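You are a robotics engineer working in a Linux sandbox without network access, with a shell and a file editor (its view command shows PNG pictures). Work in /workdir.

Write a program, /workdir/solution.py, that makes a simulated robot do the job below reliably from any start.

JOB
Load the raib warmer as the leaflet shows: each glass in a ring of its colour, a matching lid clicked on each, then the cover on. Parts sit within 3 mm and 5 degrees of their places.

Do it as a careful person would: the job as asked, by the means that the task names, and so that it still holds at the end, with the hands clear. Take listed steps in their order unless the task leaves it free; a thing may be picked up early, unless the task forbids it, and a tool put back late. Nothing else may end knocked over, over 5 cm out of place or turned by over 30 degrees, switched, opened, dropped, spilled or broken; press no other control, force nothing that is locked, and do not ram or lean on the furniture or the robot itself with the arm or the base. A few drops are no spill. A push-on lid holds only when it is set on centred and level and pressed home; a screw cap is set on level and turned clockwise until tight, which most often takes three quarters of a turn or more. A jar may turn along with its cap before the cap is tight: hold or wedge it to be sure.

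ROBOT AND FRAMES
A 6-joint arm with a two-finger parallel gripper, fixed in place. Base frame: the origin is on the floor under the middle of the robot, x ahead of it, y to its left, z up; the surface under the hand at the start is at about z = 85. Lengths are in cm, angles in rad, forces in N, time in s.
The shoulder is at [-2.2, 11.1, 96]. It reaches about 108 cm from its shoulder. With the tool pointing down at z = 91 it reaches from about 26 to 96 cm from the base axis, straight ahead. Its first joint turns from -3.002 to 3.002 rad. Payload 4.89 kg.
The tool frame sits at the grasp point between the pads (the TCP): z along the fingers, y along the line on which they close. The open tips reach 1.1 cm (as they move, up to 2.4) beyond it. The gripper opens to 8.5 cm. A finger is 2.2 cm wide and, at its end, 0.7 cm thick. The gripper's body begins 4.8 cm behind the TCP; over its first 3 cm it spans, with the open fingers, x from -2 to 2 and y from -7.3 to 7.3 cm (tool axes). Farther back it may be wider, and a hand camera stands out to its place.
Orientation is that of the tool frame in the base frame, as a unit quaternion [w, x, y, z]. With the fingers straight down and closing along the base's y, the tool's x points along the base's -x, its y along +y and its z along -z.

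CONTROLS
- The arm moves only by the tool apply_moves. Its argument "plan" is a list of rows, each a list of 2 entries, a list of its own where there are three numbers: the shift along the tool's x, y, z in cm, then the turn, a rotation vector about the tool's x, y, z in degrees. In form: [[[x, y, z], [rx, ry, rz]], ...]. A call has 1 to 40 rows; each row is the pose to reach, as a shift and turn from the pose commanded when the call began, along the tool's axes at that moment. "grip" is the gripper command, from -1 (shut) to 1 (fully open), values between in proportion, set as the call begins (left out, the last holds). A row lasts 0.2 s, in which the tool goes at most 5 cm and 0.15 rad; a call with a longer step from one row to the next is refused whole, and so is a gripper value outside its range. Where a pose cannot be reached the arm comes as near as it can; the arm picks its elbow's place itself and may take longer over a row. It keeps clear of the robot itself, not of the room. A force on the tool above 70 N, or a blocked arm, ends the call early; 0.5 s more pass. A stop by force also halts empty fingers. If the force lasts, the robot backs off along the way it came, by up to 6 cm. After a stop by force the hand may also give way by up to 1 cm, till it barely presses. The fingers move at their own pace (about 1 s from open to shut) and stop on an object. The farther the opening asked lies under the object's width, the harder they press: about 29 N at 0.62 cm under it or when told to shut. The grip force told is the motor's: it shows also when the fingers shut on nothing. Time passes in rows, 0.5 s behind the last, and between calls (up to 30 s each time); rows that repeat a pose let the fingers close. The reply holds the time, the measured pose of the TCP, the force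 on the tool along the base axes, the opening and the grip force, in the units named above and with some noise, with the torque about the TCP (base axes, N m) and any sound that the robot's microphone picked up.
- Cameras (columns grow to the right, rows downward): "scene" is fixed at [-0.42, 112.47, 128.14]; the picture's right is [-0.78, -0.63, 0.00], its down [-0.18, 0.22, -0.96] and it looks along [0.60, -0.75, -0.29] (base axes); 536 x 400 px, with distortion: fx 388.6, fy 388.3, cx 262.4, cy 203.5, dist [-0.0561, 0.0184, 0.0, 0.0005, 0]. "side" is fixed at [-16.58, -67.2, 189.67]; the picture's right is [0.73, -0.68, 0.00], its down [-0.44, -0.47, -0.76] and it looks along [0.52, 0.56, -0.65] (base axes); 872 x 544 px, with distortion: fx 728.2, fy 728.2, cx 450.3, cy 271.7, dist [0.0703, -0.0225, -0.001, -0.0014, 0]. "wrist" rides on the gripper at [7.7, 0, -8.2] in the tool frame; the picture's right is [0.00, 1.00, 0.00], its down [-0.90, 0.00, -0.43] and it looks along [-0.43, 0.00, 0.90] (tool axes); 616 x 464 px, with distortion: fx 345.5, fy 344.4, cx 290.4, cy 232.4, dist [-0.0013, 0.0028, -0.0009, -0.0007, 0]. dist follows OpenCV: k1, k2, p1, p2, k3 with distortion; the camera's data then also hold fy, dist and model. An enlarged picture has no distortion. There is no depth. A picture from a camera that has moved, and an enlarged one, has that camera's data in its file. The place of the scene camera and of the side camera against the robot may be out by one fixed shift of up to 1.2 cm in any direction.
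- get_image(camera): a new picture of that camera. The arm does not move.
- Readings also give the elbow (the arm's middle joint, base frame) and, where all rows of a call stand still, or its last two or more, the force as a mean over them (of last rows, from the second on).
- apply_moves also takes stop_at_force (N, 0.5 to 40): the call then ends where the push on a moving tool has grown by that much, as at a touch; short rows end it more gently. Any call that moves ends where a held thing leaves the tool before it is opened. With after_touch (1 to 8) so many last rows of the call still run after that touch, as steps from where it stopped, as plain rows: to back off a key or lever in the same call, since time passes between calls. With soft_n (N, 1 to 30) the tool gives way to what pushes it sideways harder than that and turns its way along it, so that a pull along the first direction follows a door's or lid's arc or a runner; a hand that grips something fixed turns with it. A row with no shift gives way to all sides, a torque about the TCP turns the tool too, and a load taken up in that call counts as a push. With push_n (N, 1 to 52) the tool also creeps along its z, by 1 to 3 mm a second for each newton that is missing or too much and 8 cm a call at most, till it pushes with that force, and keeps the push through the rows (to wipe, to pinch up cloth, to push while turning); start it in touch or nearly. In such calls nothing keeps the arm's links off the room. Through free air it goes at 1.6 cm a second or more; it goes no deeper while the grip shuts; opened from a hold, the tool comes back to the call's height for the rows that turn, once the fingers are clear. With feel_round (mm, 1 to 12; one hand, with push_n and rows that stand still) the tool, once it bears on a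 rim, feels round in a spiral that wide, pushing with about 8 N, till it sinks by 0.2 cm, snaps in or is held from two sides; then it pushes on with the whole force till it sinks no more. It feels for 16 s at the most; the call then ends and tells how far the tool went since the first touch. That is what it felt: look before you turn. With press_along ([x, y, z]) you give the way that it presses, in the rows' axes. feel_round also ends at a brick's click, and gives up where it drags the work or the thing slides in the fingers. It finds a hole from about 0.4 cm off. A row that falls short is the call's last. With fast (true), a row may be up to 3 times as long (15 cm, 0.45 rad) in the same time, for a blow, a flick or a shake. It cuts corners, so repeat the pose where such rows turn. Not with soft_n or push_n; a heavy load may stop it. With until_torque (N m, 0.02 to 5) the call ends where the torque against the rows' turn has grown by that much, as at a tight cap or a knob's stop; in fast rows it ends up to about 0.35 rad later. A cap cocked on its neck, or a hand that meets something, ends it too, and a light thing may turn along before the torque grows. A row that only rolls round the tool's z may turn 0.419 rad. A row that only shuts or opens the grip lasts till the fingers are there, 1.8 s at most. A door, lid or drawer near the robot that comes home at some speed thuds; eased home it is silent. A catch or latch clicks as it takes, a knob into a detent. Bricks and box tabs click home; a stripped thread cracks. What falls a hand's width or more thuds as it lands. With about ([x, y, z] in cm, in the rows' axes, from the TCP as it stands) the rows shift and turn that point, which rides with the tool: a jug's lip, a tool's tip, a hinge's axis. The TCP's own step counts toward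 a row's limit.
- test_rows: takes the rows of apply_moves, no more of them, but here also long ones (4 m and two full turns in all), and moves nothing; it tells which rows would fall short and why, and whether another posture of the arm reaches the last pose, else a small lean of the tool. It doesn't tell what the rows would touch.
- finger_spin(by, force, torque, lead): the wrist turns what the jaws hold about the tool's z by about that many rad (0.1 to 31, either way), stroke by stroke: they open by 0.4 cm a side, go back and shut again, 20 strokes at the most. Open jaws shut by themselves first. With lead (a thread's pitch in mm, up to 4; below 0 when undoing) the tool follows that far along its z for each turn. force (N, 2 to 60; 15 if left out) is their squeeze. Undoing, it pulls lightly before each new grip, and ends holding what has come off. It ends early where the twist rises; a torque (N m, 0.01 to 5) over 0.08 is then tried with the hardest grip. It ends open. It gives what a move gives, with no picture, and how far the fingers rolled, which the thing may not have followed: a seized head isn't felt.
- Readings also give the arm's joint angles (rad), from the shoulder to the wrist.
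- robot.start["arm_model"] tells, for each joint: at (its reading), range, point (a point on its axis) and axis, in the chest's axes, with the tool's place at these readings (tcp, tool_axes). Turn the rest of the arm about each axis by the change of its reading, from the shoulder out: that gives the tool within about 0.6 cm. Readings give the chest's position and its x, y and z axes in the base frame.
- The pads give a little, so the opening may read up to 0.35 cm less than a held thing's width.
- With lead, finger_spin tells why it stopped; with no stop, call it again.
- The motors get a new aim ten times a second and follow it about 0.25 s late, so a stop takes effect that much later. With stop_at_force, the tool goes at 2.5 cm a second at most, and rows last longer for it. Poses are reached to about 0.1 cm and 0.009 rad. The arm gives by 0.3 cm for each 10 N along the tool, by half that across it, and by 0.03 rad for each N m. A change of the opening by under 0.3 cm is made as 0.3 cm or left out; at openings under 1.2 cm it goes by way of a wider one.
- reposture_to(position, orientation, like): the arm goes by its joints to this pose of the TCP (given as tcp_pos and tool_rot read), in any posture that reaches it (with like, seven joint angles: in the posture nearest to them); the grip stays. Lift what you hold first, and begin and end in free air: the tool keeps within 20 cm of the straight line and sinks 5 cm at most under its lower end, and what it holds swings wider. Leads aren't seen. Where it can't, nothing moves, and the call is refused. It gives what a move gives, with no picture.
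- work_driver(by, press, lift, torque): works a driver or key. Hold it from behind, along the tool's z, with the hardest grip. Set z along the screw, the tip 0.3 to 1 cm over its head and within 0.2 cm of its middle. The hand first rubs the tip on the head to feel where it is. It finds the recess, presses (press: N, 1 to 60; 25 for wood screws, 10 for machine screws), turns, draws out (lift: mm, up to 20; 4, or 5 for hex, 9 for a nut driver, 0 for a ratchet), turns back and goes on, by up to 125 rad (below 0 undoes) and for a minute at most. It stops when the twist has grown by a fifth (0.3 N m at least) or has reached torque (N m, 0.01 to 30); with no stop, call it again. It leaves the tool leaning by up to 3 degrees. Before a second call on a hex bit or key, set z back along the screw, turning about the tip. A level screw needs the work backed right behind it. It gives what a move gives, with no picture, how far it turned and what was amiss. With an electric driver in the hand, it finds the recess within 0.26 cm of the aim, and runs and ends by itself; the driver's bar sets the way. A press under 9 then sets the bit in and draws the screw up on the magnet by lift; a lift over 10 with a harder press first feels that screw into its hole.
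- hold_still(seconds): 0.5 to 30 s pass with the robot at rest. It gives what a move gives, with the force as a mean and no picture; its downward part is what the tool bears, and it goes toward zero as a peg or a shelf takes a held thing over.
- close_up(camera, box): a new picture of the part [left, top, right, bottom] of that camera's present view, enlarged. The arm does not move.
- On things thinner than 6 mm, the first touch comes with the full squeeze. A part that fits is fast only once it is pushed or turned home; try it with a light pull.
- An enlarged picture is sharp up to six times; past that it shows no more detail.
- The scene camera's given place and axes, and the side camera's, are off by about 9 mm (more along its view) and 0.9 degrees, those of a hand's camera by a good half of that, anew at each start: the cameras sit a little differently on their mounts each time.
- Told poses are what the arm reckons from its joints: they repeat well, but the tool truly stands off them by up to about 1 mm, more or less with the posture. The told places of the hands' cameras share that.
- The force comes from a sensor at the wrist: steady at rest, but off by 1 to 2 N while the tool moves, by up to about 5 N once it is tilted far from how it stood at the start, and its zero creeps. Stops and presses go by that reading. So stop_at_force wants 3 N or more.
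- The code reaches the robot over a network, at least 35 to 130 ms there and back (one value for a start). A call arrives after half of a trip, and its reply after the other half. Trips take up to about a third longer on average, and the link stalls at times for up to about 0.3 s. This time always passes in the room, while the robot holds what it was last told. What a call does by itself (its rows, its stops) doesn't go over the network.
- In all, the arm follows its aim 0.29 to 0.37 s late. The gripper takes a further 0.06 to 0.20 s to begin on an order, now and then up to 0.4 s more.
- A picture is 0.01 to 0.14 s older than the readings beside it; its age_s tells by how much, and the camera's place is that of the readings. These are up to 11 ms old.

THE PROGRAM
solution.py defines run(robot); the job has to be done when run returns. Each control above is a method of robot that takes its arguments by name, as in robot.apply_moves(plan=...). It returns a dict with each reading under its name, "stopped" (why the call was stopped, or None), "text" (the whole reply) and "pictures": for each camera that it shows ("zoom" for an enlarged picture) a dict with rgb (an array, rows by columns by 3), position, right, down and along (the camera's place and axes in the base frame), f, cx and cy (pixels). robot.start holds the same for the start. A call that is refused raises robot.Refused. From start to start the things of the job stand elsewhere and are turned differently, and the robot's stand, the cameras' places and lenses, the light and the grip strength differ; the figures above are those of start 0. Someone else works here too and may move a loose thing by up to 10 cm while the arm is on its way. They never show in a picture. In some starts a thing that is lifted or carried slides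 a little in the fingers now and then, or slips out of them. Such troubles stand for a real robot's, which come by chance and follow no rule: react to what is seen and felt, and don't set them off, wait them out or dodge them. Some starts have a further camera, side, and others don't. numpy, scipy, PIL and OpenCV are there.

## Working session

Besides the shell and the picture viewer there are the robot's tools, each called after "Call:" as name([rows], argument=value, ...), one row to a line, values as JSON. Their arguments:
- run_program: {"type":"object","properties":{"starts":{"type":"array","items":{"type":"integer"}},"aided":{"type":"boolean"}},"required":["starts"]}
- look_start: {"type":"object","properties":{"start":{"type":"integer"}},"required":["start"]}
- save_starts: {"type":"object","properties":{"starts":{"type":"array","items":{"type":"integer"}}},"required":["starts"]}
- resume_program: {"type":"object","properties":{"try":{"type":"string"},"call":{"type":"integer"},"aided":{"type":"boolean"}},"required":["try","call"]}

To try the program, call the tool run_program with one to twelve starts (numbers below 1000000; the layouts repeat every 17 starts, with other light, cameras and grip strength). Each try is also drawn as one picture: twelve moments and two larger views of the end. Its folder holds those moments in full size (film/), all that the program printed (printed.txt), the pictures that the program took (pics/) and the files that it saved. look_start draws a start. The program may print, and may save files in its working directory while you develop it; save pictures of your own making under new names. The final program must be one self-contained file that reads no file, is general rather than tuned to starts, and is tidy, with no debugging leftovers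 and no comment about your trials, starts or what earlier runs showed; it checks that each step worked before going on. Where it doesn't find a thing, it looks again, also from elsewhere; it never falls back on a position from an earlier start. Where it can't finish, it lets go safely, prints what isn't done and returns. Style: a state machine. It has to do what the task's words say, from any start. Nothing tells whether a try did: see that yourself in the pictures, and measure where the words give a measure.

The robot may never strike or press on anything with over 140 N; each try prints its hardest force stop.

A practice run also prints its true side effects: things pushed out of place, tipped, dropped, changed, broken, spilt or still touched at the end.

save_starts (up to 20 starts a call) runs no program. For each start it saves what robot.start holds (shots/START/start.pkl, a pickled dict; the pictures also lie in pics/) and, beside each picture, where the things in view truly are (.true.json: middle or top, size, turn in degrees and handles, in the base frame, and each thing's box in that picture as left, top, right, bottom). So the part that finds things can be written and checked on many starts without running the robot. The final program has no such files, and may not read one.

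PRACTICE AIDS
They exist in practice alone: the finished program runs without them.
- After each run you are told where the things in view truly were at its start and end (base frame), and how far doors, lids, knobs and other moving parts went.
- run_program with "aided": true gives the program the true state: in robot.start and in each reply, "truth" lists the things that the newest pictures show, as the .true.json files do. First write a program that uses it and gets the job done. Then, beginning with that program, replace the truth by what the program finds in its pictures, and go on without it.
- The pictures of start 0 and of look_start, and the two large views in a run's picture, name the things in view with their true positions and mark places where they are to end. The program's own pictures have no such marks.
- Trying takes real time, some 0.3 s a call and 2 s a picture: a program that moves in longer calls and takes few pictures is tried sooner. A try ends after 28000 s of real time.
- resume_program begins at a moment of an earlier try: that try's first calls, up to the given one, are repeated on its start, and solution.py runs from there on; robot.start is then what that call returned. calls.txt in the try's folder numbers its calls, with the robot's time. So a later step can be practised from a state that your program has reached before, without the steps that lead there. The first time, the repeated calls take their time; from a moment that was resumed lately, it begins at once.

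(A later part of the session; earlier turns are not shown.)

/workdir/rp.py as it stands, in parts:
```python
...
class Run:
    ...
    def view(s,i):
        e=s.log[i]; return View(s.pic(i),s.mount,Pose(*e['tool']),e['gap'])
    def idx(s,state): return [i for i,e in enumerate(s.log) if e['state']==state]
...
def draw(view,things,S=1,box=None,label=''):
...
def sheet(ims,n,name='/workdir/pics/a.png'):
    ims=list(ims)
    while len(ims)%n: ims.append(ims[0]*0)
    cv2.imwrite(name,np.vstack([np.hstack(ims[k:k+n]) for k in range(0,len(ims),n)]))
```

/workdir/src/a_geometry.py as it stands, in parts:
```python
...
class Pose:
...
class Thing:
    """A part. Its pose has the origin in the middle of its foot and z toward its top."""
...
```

```bash
cd /workdir && sed -n 1,280p src/g_job.py
```

```text
# ---------------------------------------------------------------- the job

# The leaflet's order: white, pink, green, first the glasses and then the lids.
STEPS = [(kind, ring) for kind in ('glass', 'lid') for ring in (6, 1, 3, 5, 0, 2, 4)] + [('cover', 6)]
MOST_TROUBLES, MOST_MOVES = 8, 8


def step_name(step):
    kind, ring = step
    return name_of(kind, ring_colour(ring))


class Job:
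    """The state machine. Each state is a method that returns the next one."""

    def __init__(self, robot):
        self.robot, self.arm = robot, Arm(robot)
        self.mount = np.zeros(6)
        self.warmer = self.ground = None
        self.loose = []
        self.done = []
        self.thing = None
        self.hold = None
        self.goal = self.taken_at = None
        self.mishaps = []
        self.surveys = self.moves = 0

    def run(self):
        state = self.find_warmer
        while state:
            try:
                state = state()
            except (Trouble, self.robot.Refused) as trouble:
                print(f'{step_name(self.step)}: {trouble}')
                self.mishaps.append(self.arm.pose)
                state = self.recover if len(self.mishaps) < MOST_TROUBLES else self.give_up
        for step in self.to_do:
            print(f'Not done: the {step_name(step)} is not in its place.')

    # What is known

    @property
    def to_do(self):
        return [step for step in STEPS if step not in self.done]

    @property
    def step(self):
        return (self.to_do + STEPS[-1:])[0]

    @property
    def safe_level(self):
        counter = self.ground.counter if self.ground else ROUGH_COUNTER
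        return counter + BOARD_THICKNESS + SIZE['cover'][1] + 1.7 + WARMER_FLOOR * (not self.to_do)

    def seated(self, step):
        """The part of a step as it is to sit."""
        kind, ring = step
        foot = self.warmer.pose.apply(ring_centre(ring) + UP * LID_SEAT * (kind == 'lid'))
        return Thing(kind, Pose(foot, np.eye(3)), '' if kind == 'cover' else ring_colour(ring))

    def held(self):
        return replace(self.thing, pose=self.arm.pose @ self.hold)

    def set_hold(self, thing):
        """Notes how the part sits between the pads, which centre it and keep its axis along them."""
        axis = unit(thing.pose.axis @ self.arm.pose.axes * [1, 0, 1])
        middle = self.arm.pose.local(thing.middle) * [1, 0, 1]
        self.hold = Pose(middle - axis * SIZE[thing.kind][1] / 2, turn([0, np.arctan2(axis[0], axis[2]), 0]))

    def holding(self):
        return self.hold is not None and abs(self.arm.gap - GRIP_WIDTH[self.thing.kind]) < 0.5

    @property
    def loaded(self):
        return [self.warmer, *map(self.seated, self.done)]

    def planner(self, things=None):
        return Planner(self.arm, self.ground, things or self.loaded + self.loose, GRIP_WIDTH[self.thing.kind] + 1.2)

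    def effort(self, tool):
        """A cost for leaning the tool, for turning it from how it stands, and for doing again what went wrong."""
        again = sum(np.linalg.norm(tool.axes - other.axes) < 0.7 and flat_distance(tool.position, other.position) < 6
                    for other in self.mishaps)
        return angle_between(tool.axis, -UP) + 0.1 * np.linalg.norm(tool.axes - self.arm.pose.axes) + 0.6 * again

    # Moving and looking

    def shape(self):
        """Points of the hand and of what it holds, in the tool frame."""
        points = [box_points(box, 99) for box in hand_boxes(self.arm.gap)]
        return np.vstack(points + ([rim_points(replace(self.thing, pose=self.hold))] if self.hold else []))

    def behind(self, tool):
        return max(self.ground.behind(tool.apply(self.shape())), 0.0) if self.ground else 0.0

    def travel(self, goal):
        """Goes up, across and down to the goal. It keeps out of the room behind the board while it can."""
        arm, goal = self.arm, self.arm.within_reach(goal)
        way = [arm.within_reach(max(pose, self.raised(pose), key=lambda p: p.position[2])) for pose in arm.way_to(goal)]
        if max(map(self.behind, way)) < 1 or (flat_distance(goal.position, arm.pose.position) < 3
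                                              and np.linalg.norm(goal.axes - arm.pose.axes) < 0.5):
            return arm.move(*way, goal)
        across = [pose.shifted(-self.behind(pose) * self.ground.board.axes[:, 1]) for pose in way]
        arm.move(way[0], *across)
        arm.move(way[-1], goal, warily=self.behind(goal) > 1)

    def raised(self, tool):
        """The tool pose at the height at which it passes over everything."""
        return tool.shifted(UP * (self.safe_level - tool.apply(self.shape())[:, 2].min()))

    def look(self):
        picture = self.arm.picture()
        return View(picture, self.mount, self.arm.pose, self.arm.gap)

    def look_at(self, target, distance, roll=0.0, lean=0.0, slant=0.23):
        """A view of the target, whose line of sight makes the slant with the tool.

        The roll and the lean are counted from the way away from the robot. The tool leans
        farther if its reach or the things behind the board ask for it.
        """
        outward = bearing(target - self.arm.shoulder)
        for more in np.arange(0, 0.9, 0.1):
            axes = turn(-(lean + more) * heading(outward + np.pi / 2)) @ turn(UP * (outward + roll)) @ DOWN
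            sight = axes @ [-np.sin(slant), 0.0, np.cos(slant)]
            tool = Pose(target - axes @ CAMERA - distance * sight, axes)
            tool = tool.shifted(sight / sight[2] * max(self.raised(tool).position[2] - tool.position[2], 0))
            if self.arm.posture(tool)[1] < SHORTEST_REACH or (self.arm.reaches(tool) and not self.behind(tool)):
                break
        self.travel(tool)
        view = self.look()
        if self.hold and self.thing.kind != 'cover':
            view.hide(rim_points(self.held()))
        return view

    def track_warmer(self, views):
        """Brings the warmer's place up to date. False if it is not about where it was."""
        if self.step[0] == 'cover':
            marks = replace(self.warmer, kind='lids')
        else:
            marks, views = self.warmer, [view.without(map(self.seated, self.done)) for view in views]
        marks = best_fit(marks, views, freedoms(SIDEWAYS * 0.5, [UP * 0.03]), freedoms(SIDEWAYS * 0.5))
        if marks.support > 0.45:
            self.warmer = replace(marks, kind='warmer')
        return marks.support > 0.45

    def measure_hold(self, view):
        """Corrects how the part sits in the fingers, where it can only slide and tip between the pads."""
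        x, y, z = self.arm.pose.axes.T
        thing = best_fit(self.held(), [view], freedoms([x * 0.15, y * 0.03, z * 0.3], [y * 0.08]),
                         freedoms([x * 0.4, UP * 0.5, UP * 1.0, UP * 1.5], [y * 0.2]), enough=0.93)
        if thing.support > SEEN:
            self.set_hold(thing)
        if thing.kind != 'cover':
            view.hide(rim_points(self.held()))

    def placings(self, pose):
        """The tool poses that put the held part at this pose, turned any way about the upright."""
        for spin in np.radians(np.arange(0, 360, 5)):
            tool = Pose(pose.position, turn(UP * spin) @ pose.axes) @ self.hold.inverse()
            yield tool, self.effort(tool)

    def levelled(self, foot):
        """The tool pose, turned as little as may be, that has the held part upright with its foot there."""
        axis = self.held().pose.axis
        axes = turn(unit(np.cross(axis, UP)) * angle_between(axis, UP)) @ self.arm.pose.axes
        return Pose(foot - axes @ self.hold.position, axes)

    def let_go(self):
        self.arm.set_gap(GRIP_WIDTH[self.thing.kind] + 1.1)
        self.hold = None
        self.arm.move(self.arm.within_reach(self.raised(self.arm.pose)))
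        self.arm.set_gap(FULL_GAP)

    # The states

    def find_warmer(self):
        counter = self.ground.counter if self.ground else ROUGH_COUNTER
        places = [self.arm.shoulder + reach * heading(angle) for reach in (66, 46)
                  for angle in np.radians([15, 45, -15, 75, -45, -75])]
        for place in ([self.warmer.pose.position] if self.warmer else []) + places:
            view = self.look_at(at_height(place, counter), 44)
            warmer = spot_warmer(view, counter)
            if warmer and not self.ground:
                self.warmer = warmer
                return self.calibrate
            if warmer:
                turns = (warmer.pose @ Pose(np.zeros(3), turn(UP * third * 2 * np.pi / 3)) for third in range(3))
                self.warmer.pose = min(turns, key=lambda pose: np.linalg.norm(pose.axes - self.warmer.pose.axes))
                if self.track_warmer([self.look_at(self.warmer.top, 30)]):
                    return self.aim if self.hold else self.survey
        raise Trouble('the warmer was not found')

    def calibrate(self):
        top, aside = self.warmer.top, 17 * heading(bearing(self.warmer.top - self.arm.shoulder) + np.pi / 2)
        views = [self.look_at(*how) for how in ((top - aside, 42), (top, 26, -1.5, 0.3), (top, 25, -0.6, -0.15),
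                                                (top, 32, 0.0, 0.35), (top, 25, 0.6, -0.15), (top, 26, 1.5, 0.3),
                                                (top + aside, 42))]
        sightings = [(view, spot_warmer(view, ROUGH_COUNTER)) for view in views]
        sightings = [(view, warmer) for view, warmer in sightings if warmer]
        if len(sightings) < 6:
            raise Trouble('the warmer does not show from all sides')
        mount, self.warmer = calibrate(*zip(*sightings))
        if not self.warmer.support > 0.6:
            raise Trouble('the views of the warmer do not agree')
        self.mount = mount
        self.ground = Ground(self.warmer, counter_colour(views))
        for view, _ in sightings:
            self.ground.add(view)
        self.ground.fit_board()
        return self.survey

    def survey(self):
        """Looks along the board, each time from other places, and lists what is still to be loaded."""
        ground, views = self.ground, []
        half = max(ground.board_half[0], 45) + 6
        sides = ((-18, 2), (10, -8), (-30, -2), (16, -14))[self.surveys % 4]
        roll = (0.0, 0.5, -0.5)[self.surveys % 3]
        self.surveys += 1
        middle = ground.board.position if self.surveys > 1 else at_height(self.warmer.pose.position, ground.counter)
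        middle = middle - ground.board.local(middle)[1] * ground.board.axes[:, 1]
        for index, along in enumerate(np.linspace(-half, half, 12)):
            target = middle + ground.board.axes @ [along, sides[index % 2], 0]
            square = bearing(ground.board.axes[:, 1]) - bearing(target - self.arm.shoulder)
            views.append(self.look_at(target, 40, square + roll))
            ground.add(views[-1])
        ground.fit_board()
        missing = self.take_stock(views, lambda place: ground.off_board(place) < 28)
        if not self.track_warmer(nearest_views(views, self.warmer.top, 3)):
            return self.find_warmer
        return self.survey if missing and self.surveys == 1 else self.choose

    def possible(self, thing):
        """False for a part that would be sunk in something, or that is just a loaded part or a ring seen again."""
        rings = [Thing('lid', Pose(self.warmer.pose.apply(ring_centre(ring)), np.eye(3)), ring_colour(ring))
                 for kind, ring in self.to_do if kind == 'glass']
        again = any(other.name == thing.name and flat_distance(view.carried_to(thing.top, other.top[2]), other.top) < 1.2
                    for view in thing.views[:1] for other in self.loaded + rings)
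        level = self.ground.counter + BOARD_THICKNESS * (self.ground.off_board(thing.middle) < -1.5)
        return not again and thing.lowest > level - 0.8 and gap_to(thing.middle[None], solids(self.loaded)) > -0.3

    def take_stock(self, views, covered):
        """Lists anew the loose parts at the places that the views cover. Gives the names still missing."""
        heights = [WARMER_FLOOR, RING_TOP] + [WARMER_FLOOR + SIZE['glass'][1] + 0.2] * bool(self.done)
        perches = [(self.warmer.pose.apply(UP * height), SIZE['warmer'][0]) for height in heights]
        perches += [(cover.pose.apply(UP * DOME_HEIGHT), SIZE['cover'][0]) for cover in self.loose if cover.kind == 'cover']
        known = [thing for thing in self.loose if not covered(thing.middle)]
        missing = Counter(map(step_name, self.to_do))
        found = find_things(views, self.ground, missing, covered, self.possible)
        lacking = missing - Counter(thing.name for thing in known + found if thing.support > LIKELY)
        found = distinct(found + find_things(views, self.ground, lacking, covered, self.possible, perches))
        self.loose = []
        for thing in [thing for thing in found if thing.support > SURE] + known + found:
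            if missing[thing.name] and all(np.linalg.norm(thing.middle - other.middle) > 2 for other in self.loose):
                missing[thing.name] -= 1
                self.loose.append(thing)
        return +missing

    def relocate(self):
        """Looks for the part round the place where it was last."""
        self.moves += 1
        if self.moves > MOST_MOVES:
            raise Trouble('it is not where it was seen')
        place = at_height(self.thing.middle, self.ground.counter)
        self.arm.set_gap(FULL_GAP)
        views = [self.look_at(place, 38, roll) for roll in (-1.0, 0.0, 1.0)]
        missing = self.take_stock(views, lambda point: flat_distance(point, place) < 20)
        return self.survey if self.thing.name in missing else self.choose

    def choose(self):
        """Picks a part for the step, or else the loose part that is in its way."""
        choices = [thing for thing in self.loose if thing.name == step_name(self.step)]
        if not choices:
            raise Trouble('it was not found')
        self.thing = min(choices, key=lambda thing: thing.tilt - thing.support)
        crowded = self.best_grasp(self.loaded + self.loose)[1]
        if crowded > 0.6:
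            tool, shortfall = self.best_grasp(self.loaded)
            if shortfall < min(crowded - 0.5, MOST_SHORTFALL):
```

```bash
cd /workdir && sed -n 281,530p src/g_job.py; cat dev.py; cat build.sh show.sh; cat oj.py
```

```text
                self.thing = max(self.loose, key=lambda thing: self.planner([thing]).shortfall(tool))
        on_edge = self.thing.kind == 'lid' and abs(self.ground.off_board(self.thing.middle)) < SIZE['lid'][0]
        return self.study if self.thing.tilt > 0 or on_edge else self.approach

    def study(self):
        """Looks from near by at a part that may be tilted, turned over or on its side."""
        views = [self.look_at(self.thing.middle, 22, roll, slant=0.58) for roll in (-2.3, -1.0, 1.5)]
        seen = refine_both_ways(self.thing, views, self.ground)
        if not seen.support > SEEN:
            return self.relocate
        self.thing.pose = seen.pose
        return self.approach

    def still_there(self, view):
        """Corrects the part's place by a view. False if the part does not show there."""
        seen = best_fit(self.thing, [view], freedoms([*SIDEWAYS * 0.5, UP * 0.02]), freedoms(SIDEWAYS * 0.3))
        if seen.support > SEEN:
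            self.thing.pose = seen.pose
        return seen.support > SEEN

    def approach(self):
        """Brings the hand over the part, and makes sure of its place, its colour and which side is up."""
        thing = self.thing
        self.travel(self.choose_grasp().shifted(UP * HOVER))
        view = self.look()
        if not self.still_there(view) or paint_of(thing, [view] + thing.views, self.ground.white)[0] != thing.colour:
            return self.relocate
        if thing.tilt == 0 and right_way_round(thing, [view]) is not thing:
            thing.pose = thing.turned_over().pose
            return self.study
        return self.grip

    def best_grasp(self, things):
        """The grasp that has room among the things and leaves the least to do, and its shortfall."""
        limits, axis = PITCHES[self.thing.kind], self.thing.pose.axis

        def cost(tool):
            pitch = angle_between(tool.axis, -axis)
            regrasps = (pitch > limits[0]) + 2.5 * sum(pitch > limit for limit in limits[1:])
            return self.effort(tool) + 1.5 * min(pitch, limits[0]) + regrasps

        return self.planner(things).best((tool, cost(tool)) for tool in grasps(self.thing))

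    def choose_grasp(self):
        tool, shortfall = self.best_grasp(self.loaded + self.loose)
        if shortfall > MOST_SHORTFALL:
            raise Trouble('the hand has no room to take it')
        return tool

    def grip(self):
        arm, thing, tool = self.arm, self.thing, self.choose_grasp()
        if np.linalg.norm(tool.axes - arm.pose.axes) > 0.3:
            self.travel(tool.shifted(UP * HOVER))
        arm.set_gap(GRIP_WIDTH[thing.kind] + 1.3)
        arm.move(arm.within_reach(tool.shifted(UP * (HOVER - 1))))
        if arm.feel_down(tool, 4, 0.6):
            arm.rise(0.25)
        aimed_at = thing.middle
        if (arm.pose.position[2] > tool.position[2] + 0.7 or not self.still_there(self.look())
                or flat_distance(thing.middle, aimed_at) > 0.5):
            arm.move(arm.within_reach(self.raised(arm.pose)))
            return self.relocate
        arm.set_gap(0)
        self.set_hold(thing)
        if not self.holding():
            raise Trouble(f'the fingers closed to {arm.gap} cm')
        self.loose.remove(thing)
        self.taken_at = arm.pose
        arm.rise(4)
        return self.aim

    def aim(self):
        """Carries the part to beside its place, and measures both in one picture."""
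        kind, ring = self.step
        tool, shortfall = self.planner().best(self.placings(self.seated(self.step).pose))
        if (self.thing.name != step_name(self.step) or shortfall > 0.6
                or angle_between(self.hold.axis, -UP) > PITCHES[kind][0] + 0.05):
            return self.park
        self.travel(self.raised(tool).shifted(-4 * (kind != 'cover') * unit(at_height(tool.axes[:, 0], 0))))
        if not self.holding():
            raise Trouble('it has left the fingers')
        view = self.look()
        self.measure_hold(view)
        glass = best_fit(self.seated(('glass', ring)), [view], freedoms([*SIDEWAYS * 0.3, UP * 0.03]),
                         freedoms(SIDEWAYS * 0.25)) if kind == 'lid' else None
        if not self.track_warmer([view]):
            return self.find_warmer
        if glass and not glass.support > SEEN:
            raise Trouble('its glass does not show')
        self.goal = self.seated(self.step).pose.position
        if glass:
            self.goal = at_height(glass.top, self.goal[2])
        return self.set_in

    def set_in(self):
        """Lowers the part until it bears, and checks by the depth that it went in."""
        arm, kind = self.arm, self.step[0]
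        tool = self.levelled(self.goal)
        arm.move(self.raised(tool))
        depth = {'glass': 1.3, 'lid': 0.7, 'cover': 0.8}[kind]
        if not arm.feel_down(tool.shifted(-UP * 0.7), 6, depth + 1.0):
            raise Trouble('it met nothing where it should bear')
        if self.holding() and self.held().pose.position[2] > self.goal[2] + 0.5 * depth:
            arm.feel_round(9)
        if not self.holding():
            raise Trouble('it has left the fingers')
        if self.held().pose.position[2] > self.goal[2] + 0.6 * depth:
            raise Trouble('it bears on the rim')
        if kind == 'lid':
            return self.press_held
        self.let_go()
        return self.check

    def press_held(self):
        """Presses the lid home while the fingers hold it level."""
        clicked = self.arm.heard('snap', 'click')
        if not clicked and angle_between(self.arm.pose.axis, -UP) < 0.2:
            self.arm.feel_down(self.arm.pose.shifted(-UP * 1.5), 22, 1.5)
            clicked = self.arm.heard('snap', 'click')
            self.arm.move(self.levelled(self.goal + UP * 0.1))
        self.let_go()
        return self.check if clicked else self.press_top

    def press_top(self):
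        """Presses the lid home with the shut fingertips."""
        arm, lid = self.arm, self.inspect()
        arm.set_gap(0)
        tips = Pose(at_height(lid.top, self.seated(self.step).top[2]) + UP * tip_reach(0), DOWN)
        poses = (Pose(tips.position, turn(UP * spin) @ DOWN) for spin in np.radians(np.arange(0, 360, 10)))
        tool = min(filter(arm.reaches, poses), key=self.effort)
        self.travel(tool.shifted(UP * 1.2))
        arm.feel_down(tool.shifted(-UP * 2.0), 32, 2.4)
        clicked = arm.heard('snap', 'click')
        arm.move(self.raised(tool))
        arm.set_gap(FULL_GAP)
        if not clicked:
            raise Trouble('it did not click')
        return self.check

    def inspect(self):
        """The step's part, as seen in its place."""
        seat = self.seated(self.step)
        outward = bearing(seat.top - self.arm.shoulder)
        roll = (bearing(-self.arm.pose.axes[:, 0]) - outward + np.pi) % (2 * np.pi) - np.pi
        view = self.look_at(seat.top, 20, np.clip(roll, -2.4, 2.4))
        tilts = SIDEWAYS * (0.1 if seat.kind == 'lid' else 0.02)
        seen = best_fit(seat, [view], freedoms([*SIDEWAYS * 0.5, UP * 0.3], tilts), freedoms(SIDEWAYS * 0.3))
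        off = seen.top - seat.top
        if not (seen.support > SEEN and np.hypot(off[0], off[1]) < 0.45 and abs(off[2]) < 0.5 and seen.tilt < 0.12):
            raise Trouble('it does not sit in its place')
        return seen

    def check(self):
        self.inspect()
        self.done.append(self.step)
        self.mishaps, self.moves = [], 0
        return self.choose if self.to_do else self.withdraw

    def free_spots(self):
        """Bare places on the counter in front of the board, the best first.

        A part of this step is best set down near by, and one that was in the way far from where it was.
        """
        ground, radius, spots = self.ground, SIZE[self.thing.kind][0], []
        farther = -0.05 if self.thing.name == step_name(self.step) else 0.15
        for along in np.arange(-45, 46, 7.5):
            spot = ground.board.apply(np.array([along, -ground.board_half[1] - 14, 0]))
            near = np.linalg.norm(ground.places - spot, axis=2) < radius + 3
            room = min([flat_distance(spot, thing.middle) - SIZE[thing.kind][0] for thing in [self.warmer, *self.loose]])
            if (ground.bare[near].sum() > 0.8 * ground.seen[near].sum() and room > radius + 1.5
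                    and 42 < flat_distance(spot, self.arm.shoulder) < 80):
                spots.append((min(room - radius, 12) + farther * flat_distance(spot, self.taken_at.position), spot))
        return [spot for _, spot in sorted(spots, key=lambda pair: -pair[0])]

    def parking(self):
        """The tool pose that sets the held part down on a free spot, as nearly upright as the hand can turn it.

        A glass on its side is laid across the arm's line, where the hand can lean toward its mouth.
        """
        planner, kind = self.planner(), self.thing.kind
        for tilt in np.radians(PARKING_TILTS[kind]):
            for spot in self.free_spots():
                outward = heading(bearing(spot - self.arm.shoulder)) * (kind == 'glass')
                tool, shortfall = planner.best(
                    (tool, cost + 2 * abs((tool @ self.hold).axis @ outward))
                    for side in {tilt, -tilt} for tool, cost in self.placings(resting(kind, spot, side))
                    if angle_between(tool.axis, -UP) < MOST_LEAN)
                if shortfall < 0.3:
                    return tool
        return self.taken_at

    def set_down(self):
        """Sets the held part down on a free spot, or where it was taken, and lets go."""
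        arm = self.arm
        self.travel(self.parking().shifted(UP * HOVER))
        self.measure_hold(self.look())
        tool = self.parking()
        self.travel(tool.shifted(UP * 4))
        if not arm.feel_down(tool.shifted(-UP * 1.0), 4, 1.8) or not self.holding():
            raise Trouble('it was not set down')
        self.thing = replace(self.held(), views=[], support=1.0)
        self.let_go()

    def park(self):
        """Sets the part down, to take it anew in a better way or at its turn."""
        self.moves += 1
        if self.moves > MOST_MOVES:
            raise Trouble('it cannot be taken so that it fits its place')
        self.set_down()
        thing = self.thing
        if thing.tilt < 0.2:
            thing.pose = Pose(at_height(thing.middle, self.ground.level(thing.middle)), np.eye(3))
        elif thing.kind == 'lid':
            return self.relocate
        self.loose.append(thing)
        return self.choose

    def recover(self):
        """Gets clear, and looks anew."""
        dropped = self.hold and not self.holding()
        if dropped:
            self.thing, self.hold = self.held(), None
        if not self.hold:
            self.arm.set_gap(max(self.arm.gap, 6.0))
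        if self.raised(self.arm.pose).position[2] > self.arm.pose.position[2]:
            self.arm.follow([self.arm.within_reach(self.raised(self.arm.pose))])
        if self.hold:
            return self.aim if len(self.mishaps) % 2 else self.park
        self.arm.set_gap(FULL_GAP)
        return self.relocate if dropped else self.survey if self.ground else self.find_warmer

    def give_up(self):
        """Puts down what the hand holds, and gets clear."""
        try:
            if self.holding():
                self.set_down()
            self.withdraw()
        except (Trouble, self.robot.Refused) as trouble:
            print(f'Could not get clear: {trouble}')

    def withdraw(self):
        self.arm.move(self.arm.within_reach(self.raised(self.arm.pose).shifted(UP * 10)))


def run(robot):
    Job(robot).run()


# ======== development wrapper
import pickle, time, traceback
np.set_printoptions(precision=2, suppress=True, linewidth=200)
STOP_AFTER = None
import builtins
_out = []
def print(*a):
    _out.append(' '.join(map(str, a)))
    with open('dev.txt', 'a') as f: f.write(_out[-1] + '\n')
class Proxy:
    def __init__(s, robot):
        s.r = robot; s.start = robot.start; s.Refused = robot.Refused; s.truth = []; s.log = []; s.n = 0; s.state = ''; s.job = None
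    def __getattr__(s, name):
        f = getattr(s.r, name)
        def call(**kw):
            o = f(**kw); s.n += 1
            if name in ('get_image', 'close_up'):
                s.truth = o.get('truth', []); j = s.job
                s.log.append(dict(state=s.state, n=s.n, kind=name, tool=(j.arm.pose.position, j.arm.pose.axes), gap=j.arm.gap, truth=s.truth, step=j.step, done=len(j.done),
                                  hold=None if j.hold is None else (j.hold.position, j.hold.axes), mount=j.mount,
                                  thing=None if j.thing is None else (j.thing.kind, j.thing.colour, j.thing.pose.position, j.thing.pose.axes),
                                  warmer=None if j.warmer is None else (j.warmer.pose.position, j.warmer.pose.axes)))
            elif name == 'apply_moves':
                ex = [l[:70] for l in o['text'].split('\n') if not l.startswith(('clock','tcp_pos','tool_rot','force','ft_t','finger_gap','gripper_f','joint','elbow','chest','mean force','stops so far'))]
                if ex or 'stop_at_force' in kw or 'push_n' in kw: print('   ~', s.n, np.array(o['tcp_pos']), 'F', o['force'], 'gap', o['finger_gap'], [e.replace('the force on the tool changed by as much as was asked; the commanded','force')[:60] if 'force on the tool changed' not in e else e[:18] for e in ex])
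            return o
        return call
def tname(t): return t['name'].replace('raib ', '').replace('warmer cover', 'cover')
def err(px, thing):
    c = [t for t in px.truth if tname(t) == thing.name]
    if not c: return 'no truth'
    t = min(c, key=lambda t: np.linalg.norm(thing.middle - t['centre']))
    return 'err %s tilt %.0f/%s' % (thing.middle - t['centre'], np.degrees(thing.tilt), t['tilt'])
class DevJob(Job):
    def track_warmer(s, views):
        p = s.warmer.pose.position; ok = Job.track_warmer(s, views)
        print('   warmer', ok, 's%.2f' % s.warmer.support, 'moved', s.warmer.pose.position - p, err(s.robot, s.warmer)); return ok
    def measure_hold(s, view):
        h = s.held(); Job.measure_hold(s, view); k = s.held()
        print('   hold s%.2f' % edge_support(View(*s._last), k.kind, k.pose), 'change', s.arm.pose.axes.T @ (k.middle - h.middle), '%.1f' % np.degrees(angle_between(h.pose.axis, k.pose.axis)), err(s.robot, k))
    def look(s):
        picture = s.arm.picture(); s.robot.log[-1]['tool'] = (s.arm.pose.position, s.arm.pose.axes); s._last = (picture, s.mount, s.arm.pose, s.arm.gap)
        return View(*s._last)
    def still_there(s, v):
        p = s.thing.middle; ok = Job.still_there(s, v)
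        print('   there', ok, 's%.2f' % edge_support(View(*s._last), s.thing.kind, s.thing.pose), 'moved', s.thing.middle - p, err(s.robot, s.thing)); return ok
    def inspect(s):
        t = Job.inspect(s); print('   inspect s%.2f' % t.support, 'off', t.top - s.seated(s.step).top, err(s.robot, t)); return t
RESUME = None
_snaps = []
def pk(t): return t and (t.kind, t.pose.position, t.pose.axes, t.colour, t.support)
def unpk(a): return a and Thing(a[0], Pose(a[1], a[2]), a[3], [], a[4])
def snap(s, name):
    _snaps.append(dict(n=s.robot.n, state=name, done=list(s.done), loose=[pk(t) for t in s.loose], thing=pk(s.thing), ti=s.loose.index(s.thing) if s.thing in s.loose else None,
        hold=s.hold and (s.hold.position, s.hold.axes), taken=s.taken_at and (s.taken_at.position, s.taken_at.axes), goal=s.goal, warmer=pk(s.warmer), mount=s.mount, surveys=s.surveys))
def restore(px, where, n, state=None):
    S = pickle.load(open('/workdir/runs/%s/snaps.pkl' % where, 'rb')); px.start = S['start']; job = DevJob(px); px.job = job
    d = [d for d in S['snaps'] if d['n'] == n and state in (None, d['state'])][-1]; px.n = n
    job.done, job.goal, job.mount, job.surveys, job.warmer = d['done'], d['goal'], d['mount'], d['surveys'], unpk(d['warmer'])
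    job.loose = [unpk(t) for t in d['loose']]; job.thing = unpk(d['thing']) if d['ti'] is None else job.loose[d['ti']]; job.hold = d['hold'] and Pose(*d['hold']); job.taken_at = d.get('taken') and Pose(*d['taken'])
    job.ground = Ground(job.warmer, None); job.ground.__dict__.update(S['ground']); job.ground.board = Pose(*job.ground.board)
    job.arm.take(px.hold_still(seconds=0.5)); first = getattr(job, d['state'])
    def once():
        del job.find_warmer; return first
    job.find_warmer = once
    return job
def wrap(name):
    def f(s):
        s.robot.state = name; t0 = time.process_time(); n0 = s.robot.n
        snap(s, name)
        if STOP_AFTER and STOP_AFTER(s, name): return None
        try: nxt = getattr(Job, name)(s)
        except Trouble as e:
            print('TROUBLE in', name, 'call', s.robot.n, e); raise
        info = ''
        if name == 'calibrate': info = '%s %s s%.2f %s' % (s.mount[:3], np.degrees(s.mount[3:]), s.warmer.support, err(s.robot, s.warmer))
        if name in ('survey', 'relocate'): info = ''.join('\n      %s s%.2f %s tilt %.0f' % (t.name, t.support, t.middle, np.degrees(t.tilt)) for t in s.loose)
        if name in ('approach', 'study'): info = '%s %s %s' % (s.thing.name, s.thing.middle, err(s.robot, s.thing))
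        if name == 'park': info = 'tilt %.0f lean %.0f' % (np.degrees(s.thing.tilt), np.degrees(angle_between(s.arm.pose.axis, -UP)))
        if name == 'grip' and s.hold: info = 'gap %s lean %.0f pitch %.0f roll %.0f' % (s.arm.gap, np.degrees(angle_between(s.arm.pose.axis, -UP)), np.degrees(angle_between(s.hold.axis, -UP)), np.degrees(s.arm.posture(s.arm.pose)[5]))
        if name == 'aim' and nxt == s.set_in:
            info = 'goal %s' % s.goal
            if s.step[0] == 'lid': info += ' glass ' + err(s.robot, replace(s.seated(('glass', s.step[1])), pose=Pose(s.goal - UP * LID_SEAT, np.eye(3))))
        if name == 'choose': info = s.thing.name
        if name != 'choose' or s.thing.name != step_name(s.step): print('%s [%d] %.1fs %s' % (name, n0, time.process_time() - t0, info))
        return nxt
    return f
for _n in [n for n in ('find_warmer calibrate survey choose approach grip aim set_in press_held press_top check park recover give_up withdraw review relocate study pull_test').split() if hasattr(Job, n)]: setattr(DevJob, _n, wrap(_n))
def run(robot):
    px = Proxy(robot); job = restore(px, *RESUME) if RESUME else DevJob(px); px.job = job
    try: job.run()
    except Exception: traceback.print_exc(); print(traceback.format_exc())
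    print('END done', len(job.done), 'calls', px.n, 'clock', job.arm.reply.get('clock'))
    builtins.print(_out[-1], 'troubles', sum(l.startswith('TROUBLE') for l in _out))
    pickle.dump(px.log, open('log.pkl', 'wb'))
    start = {k: v for k, v in px.start.items() if k not in ('pictures', 'truth')}; start['pictures'] = {'wrist': {k: v for k, v in px.start['pictures']['wrist'].items() if k != 'rgb'}}
    g = job.ground and dict(job.ground.__dict__, board=(job.ground.board.position, job.ground.board.axes))
    pickle.dump(dict(start=start, snaps=_snaps, ground=g), open('snaps.pkl', 'wb'))
#!/bin/bash
# build.sh final | dev ['extra python']
cat src/[a-g]_*.py > solution.py
if [ "$1" != final ]; then cat dev.py >> solution.py; echo "$2" >> solution.py; fi
python3 -c "import ast;ast.parse(open('solution.py').read())" && wc -l solution.py
#!/bin/bash
# show.sh RUN [all] : the noteworthy lines of a run's dev log
for d in runs/$1*; do echo "== $d"
if [ "$2" = all ]; then grep -v '^      ' $d/dev.txt | cut -c1-175; else
grep -v '^      ' $d/dev.txt | grep -E "^(TROUBLE|END|Not|Trace|relocate|study|park|survey|press_top|calibrate|find_w|review|Could|[A-Za-z]*Error)|False|went since|left the|lean [1-9][0-9]|limit" | cut -c1-150; fi; done
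"""offline job from a snapshot"""
from rp import *
def unpk(a): return a and Thing(a[0], Pose(a[1], a[2]), a[3], [], a[4])
def job_at(where,n,state=None):
    S=pickle.load(open(sorted(glob.glob('/workdir/runs/%s*'%where))[0]+'/snaps.pkl','rb'))
    class R: start=S['start']
    job=Job(R); d=[d for d in S['snaps'] if d['n']==n and state in (None,d['state'])][-1]
    job.done,job.goal,job.mount,job.surveys,job.warmer=d['done'],d['goal'],d['mount'],d['surveys'],unpk(d['warmer'])
    job.loose=[unpk(t) for t in d['loose']]; job.thing=unpk(d['thing']) if d['ti'] is None else job.loose[d['ti']]; job.hold=d['hold'] and Pose(*d['hold']); job.taken_at=d.get('taken') and Pose(*d['taken'])
    job.ground=Ground(job.warmer,None); job.ground.__dict__.update(S['ground']); job.ground.board=Pose(*job.ground.board)
    return job
def room(pl,tool):
    f,b,l=tool.apply(pl.fingers),tool.apply(pl.body),pl.arm.links(tool)
    return np.array([gap_to(f,pl.cylinders)-.5,pl.over_ground(f)-.2,gap_to(b,pl.cylinders)-1,pl.over_ground(b)-1,gap_to(l,pl.cylinders)-5.5,pl.over_ground(l)-5.5])
```

```bash
cd /workdir && cat rp.py; ls runs | tail -20; grep -c "warmer False" runs/017*/dev.txt
```

```text
"""offline replay helpers"""
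import glob,json,pickle,time,sys,warnings
warnings.simplefilter('ignore')
for f in sorted(glob.glob('/workdir/src/[a-g]_*.py')): exec(compile(open(f).read(),f,'exec'))
np.set_printoptions(precision=2,suppress=True,linewidth=200)
def tname(t): return t['name'].replace('raib ','').replace('warmer cover','cover')
class Run:
    def __init__(s,pat):
        s.d=sorted(glob.glob(f'/workdir/runs/{pat}*'))[0]; s.log=pickle.load(open(s.d+'/log.pkl','rb'))
        s.files=[f for f in sorted(glob.glob(s.d+'/pics/*.png')) if not f.split('/')[-1].startswith('000_')]
        s.files=s.files[len(s.files)-len(s.log):]
        s.mount=s.log[-1]['mount']
    def pic(s,i):
        j=json.load(open(s.files[i][:-4]+'.json')); j['rgb']=cv2.imread(s.files[i])[:,:,::-1].copy(); return j
    def view(s,i):
        e=s.log[i]; return View(s.pic(i),s.mount,Pose(*e['tool']),e['gap'])
    def idx(s,state): return [i for i,e in enumerate(s.log) if e['state']==state]
    def thing(s,i):
        k,c,p,a=s.log[i]['thing']; return Thing(k,Pose(p,a),c)
    def ground(s):
        cal=[s.view(i) for i in s.idx('calibrate')]; sv=s.idx('survey')[:10]
        g=Ground(Thing('warmer',Pose(*s.log[sv[0]]['warmer'])),counter_colour(cal))
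        for v in cal+[s.view(i) for i in sv]: g.add(v)
        g.fit_board(); return g
def draw(view,things,S=1,box=None,label=''):
    im=np.uint8(np.clip(view.whole-8,0,255))[:,:,::-1].copy(); im[np.isnan(view.image[...,0])]//=2
    x0,y0=(0,0) if box is None else box[:2]; w,h=(im.shape[1],im.shape[0]) if box is None else box[2:]
    im=cv2.warpAffine(im,np.float32([[S,0,-x0*S],[0,S,-y0*S]]),(int(w*S),int(h*S)),flags=cv2.INTER_CUBIC)
    for t in things:
        pts,g,o,st=match_edges(view,t.kind,t.pose,0.05); tol=np.maximum(1.0,0.07*np.linalg.norm(g,axis=1))
        for q,ok in zip(view.project(pts),(np.abs(o)<tol)&(st>0.055)):
            cv2.circle(im,tuple(int(v) for v in np.round((q-[x0,y0])*S)),1,(255,0,0) if ok else (0,0,255),-1)
    cv2.putText(im,label,(3,14),0,.45,(0,255,255),1)
    return im
def zoomed(view,thing,size=300,label=''):
    p=view.project(rim_points(thing)); c=(p.min(0)+p.max(0))/2; h=np.ptp(p,axis=0).max()*.62
    im=draw(view,[thing],size/(2*h),[c[0]-h,c[1]-h,2*h,2*h],label+' %.2f'%edge_support(view,thing.kind,thing.pose)); return cv2.resize(im,(size,size))
def sheet(ims,n,name='/workdir/pics/a.png'):
    ims=list(ims)
    while len(ims)%n: ims.append(ims[0]*0)
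    cv2.imwrite(name,np.vstack([np.hstack(ims[k:k+n]) for k in range(0,len(ims),n)]))
013_start100
014_start101
014_start104
014_start108
014_start111
014_start116
015_start111
016_start111
017_start121
017_start122
017_start123
017_start124
017_start125
017_start126
017_start127
017_start129
017_start130
017_start131
017_start132
017_start133
runs/017_start121/dev.txt:4
runs/017_start122/dev.txt:4
runs/017_start123/dev.txt:1
runs/017_start124/dev.txt:0
runs/017_start125/dev.txt:3
runs/017_start126/dev.txt:0
runs/017_start127/dev.txt:0
runs/017_start129/dev.txt:2
runs/017_start130/dev.txt:2
runs/017_start131/dev.txt:0
runs/017_start132/dev.txt:4
runs/017_start133/dev.txt:0
```

```bash
cd /workdir && grep -h -B3 -A1 "warmer False" runs/017*/dev.txt | cut -c1-160 | head -80
```

```text
grip [377] 0.1s gap 4.96 lean 5 pitch 30 roll -53
   ~ 385 [ 80.8    9.43 100.55] F [-0.5, -1.4, 1.1] gap 4.96 []
   hold s0.90 change [0.02 0.   0.07] 0.9 err [ 0.15 -0.04 -0.11] tilt 1/2
   warmer False s0.79 moved [0. 0. 0.] err [-0.    0.12  0.07] tilt 0/0
aim [383] 0.4s 
--
find_warmer [386] 1.0s 
   ~ 414 [ 80.91  10.69 100.68] F [-0.5, -0.6, 0.9] gap 4.96 []
   hold s0.64 change [0.26 0.   0.5 ] 1.5 err [ 0.36  0.02 -0.45] tilt 1/7
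   warmer False s0.80 moved [0. 0. 0.] err [-0.02  0.12  0.07] tilt 0/0
aim [412] 0.3s 
--
find_warmer [415] 1.1s 
   ~ 443 [ 80.87  10.4  101.25] F [-0.5, -0.8, 0.7] gap 4.96 []
   hold s0.76 change [-0.48 -0.   -0.84] 1.2 err [ 0.36 -0.02  0.58] tilt 1/9
   warmer False s0.78 moved [0. 0. 0.] err [-0.01  0.12  0.07] tilt 0/0
aim [441] 0.4s 
--
find_warmer [444] 0.5s 
   ~ 457 [ 80.94  10.67 100.44] F [0.3, -0.4, 0.6] gap 4.96 []
   hold s0.65 change [-0.01  0.    0.01] 0.4 err [0.28 0.01 0.65] tilt 0/11
   warmer False s0.72 moved [0. 0. 0.] err [-0.03  0.11  0.07] tilt 0/0
aim [455] 0.4s 
--
   there True s0.95 moved [-0.06 -0.04 -0.01] err [-0.11  0.01  0.08] tilt 0/0
grip [208] 0.1s gap 5.0 lean 30 pitch 30 roll -2
   hold s0.89 change [ 0.   -0.    0.01] 0.3 err [-0.03 -0.03 -0.05] tilt 0/0
   warmer False s0.77 moved [0. 0. 0.] err [0.03 0.09 0.04] tilt 0/0
aim [214] 0.2s 
--
pink lid: the arm fell short of its way
recover [240] 0.0s 
   hold s0.88 change [-0.02 -0.    0.03] 0.1 err [ 0.01 -0.07  0.  ] tilt 0/0
   warmer False s0.77 moved [0. 0. 0.] err [0.03 0.09 0.04] tilt 0/0
aim [240] 0.3s 
--
   there True s0.81 moved [-0.02  0.02 -0.  ] err [ 0.03 -0.    0.09] tilt 0/0
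grip [354] 0.2s gap 5.0 lean 25 pitch 25 roll -46
   hold s0.95 change [ 0.09 -0.   -0.1 ] 2.2 err [0.13 0.27 0.06] tilt 2/1
   warmer False s0.81 moved [0. 0. 0.] err [0.07 0.12 0.04] tilt 0/0
aim [360] 0.4s 
--
green lid: the arm fell short of its way
recover [389] 0.0s 
   hold s0.88 change [ 0.03  0.   -0.02] 0.8 err [0.13 0.21 0.07] tilt 1/2
   warmer False s0.81 moved [0. 0. 0.] err [0.07 0.12 0.04] tilt 0/0
aim [389] 0.3s 
--
grip [439] 0.2s gap 4.95 lean 15 pitch 15 roll -35
   ~ 447 [ 78.63  20.94 100.51] F [-0.2, -0.2, -0.4] gap 4.95 []
   hold s0.74 change [0.01 0.   0.36] 3.7 err [-0.02  0.03 -0.04] tilt 4/4
   warmer False s0.87 moved [0. 0. 0.] err [ 0.04 -0.13  0.06] tilt 0/0
aim [445] 0.4s 
--
   there True s0.90 moved [0.02 0.02 0.  ] err [ 0.05 -0.18 -0.04] tilt 18/19
grip [274] 0.1s gap 4.99 lean 12 pitch 30 roll -36
   hold s0.85 change [-0.03 -0.   -0.18] 0.8 err [-0.22 -0.12  0.01] tilt 1/2
   warmer False s0.89 moved [0. 0. 0.] err [-0.   -0.14  0.07] tilt 0/0
aim [280] 0.3s 
--
white lid: the arm fell short of its way
recover [306] 0.0s 
   hold s0.87 change [0.06 0.   0.05] 1.2 err [-0.17 -0.1   0.03] tilt 1/2
   warmer False s0.89 moved [0. 0. 0.] err [-0.   -0.14  0.07] tilt 0/0
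aim [306] 0.3s 
--
white lid: the arm fell short of its way
recover [333] 0.0s 
   hold s0.83 change [0.14 0.   0.09] 3.5 err [-0.1  -0.02 -0.04] tilt 3/4
   warmer False s0.89 moved [0. 0. 0.] err [-0.   -0.14  0.07] tilt 0/0
aim [333] 0.3s 
--
   there True s0.75 moved [-0.01 -0.12 -0.  ] err [ 0.   -0.36  0.08] tilt 0/0
grip [264] 0.2s gap 5.05 lean 30 pitch 30 roll -40
   hold s0.95 change [-0.03  0.    0.  ] 0.6 err [-0.3  -0.19  0.03] tilt 1/0
   warmer False s0.61 moved [0. 0. 0.] err [ 0.05 -0.14  0.04] tilt 0/0
aim [270] 0.2s 
--
pink lid: the arm fell short of its way
recover [296] 0.0s 
```

```bash
cd /workdir && cat > t30.py <<'EOF'
from rp import *
import re
# all aim views in lid phase
ims=[]
for st in (121,122,123,125,129,130,132):
    r=Run('017_start%d'%st)
    txt=open(r.d+'/dev.txt').read().split('\n')
    bad=[int(re.search(r'\[(\d+)\]',txt[i+1]).group(1)) for i,l in enumerate(txt) if 'warmer False' in l and txt[i+1].startswith('aim')]
    for n in bad[:2]:
        i=[i for i in r.idx('aim') if r.log[i]['n']>n][0]
        e=r.log[i]; v=r.view(i); w=Thing('warmer',Pose(*e['warmer']))
        ims.append(cv2.resize(draw(v,[w],label='%d %d %s'%(st,n,e['step'])),(462,348)))
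sheet(ims[:12],4)
EOF
python3 t30.py
```

```text
(no output)
```

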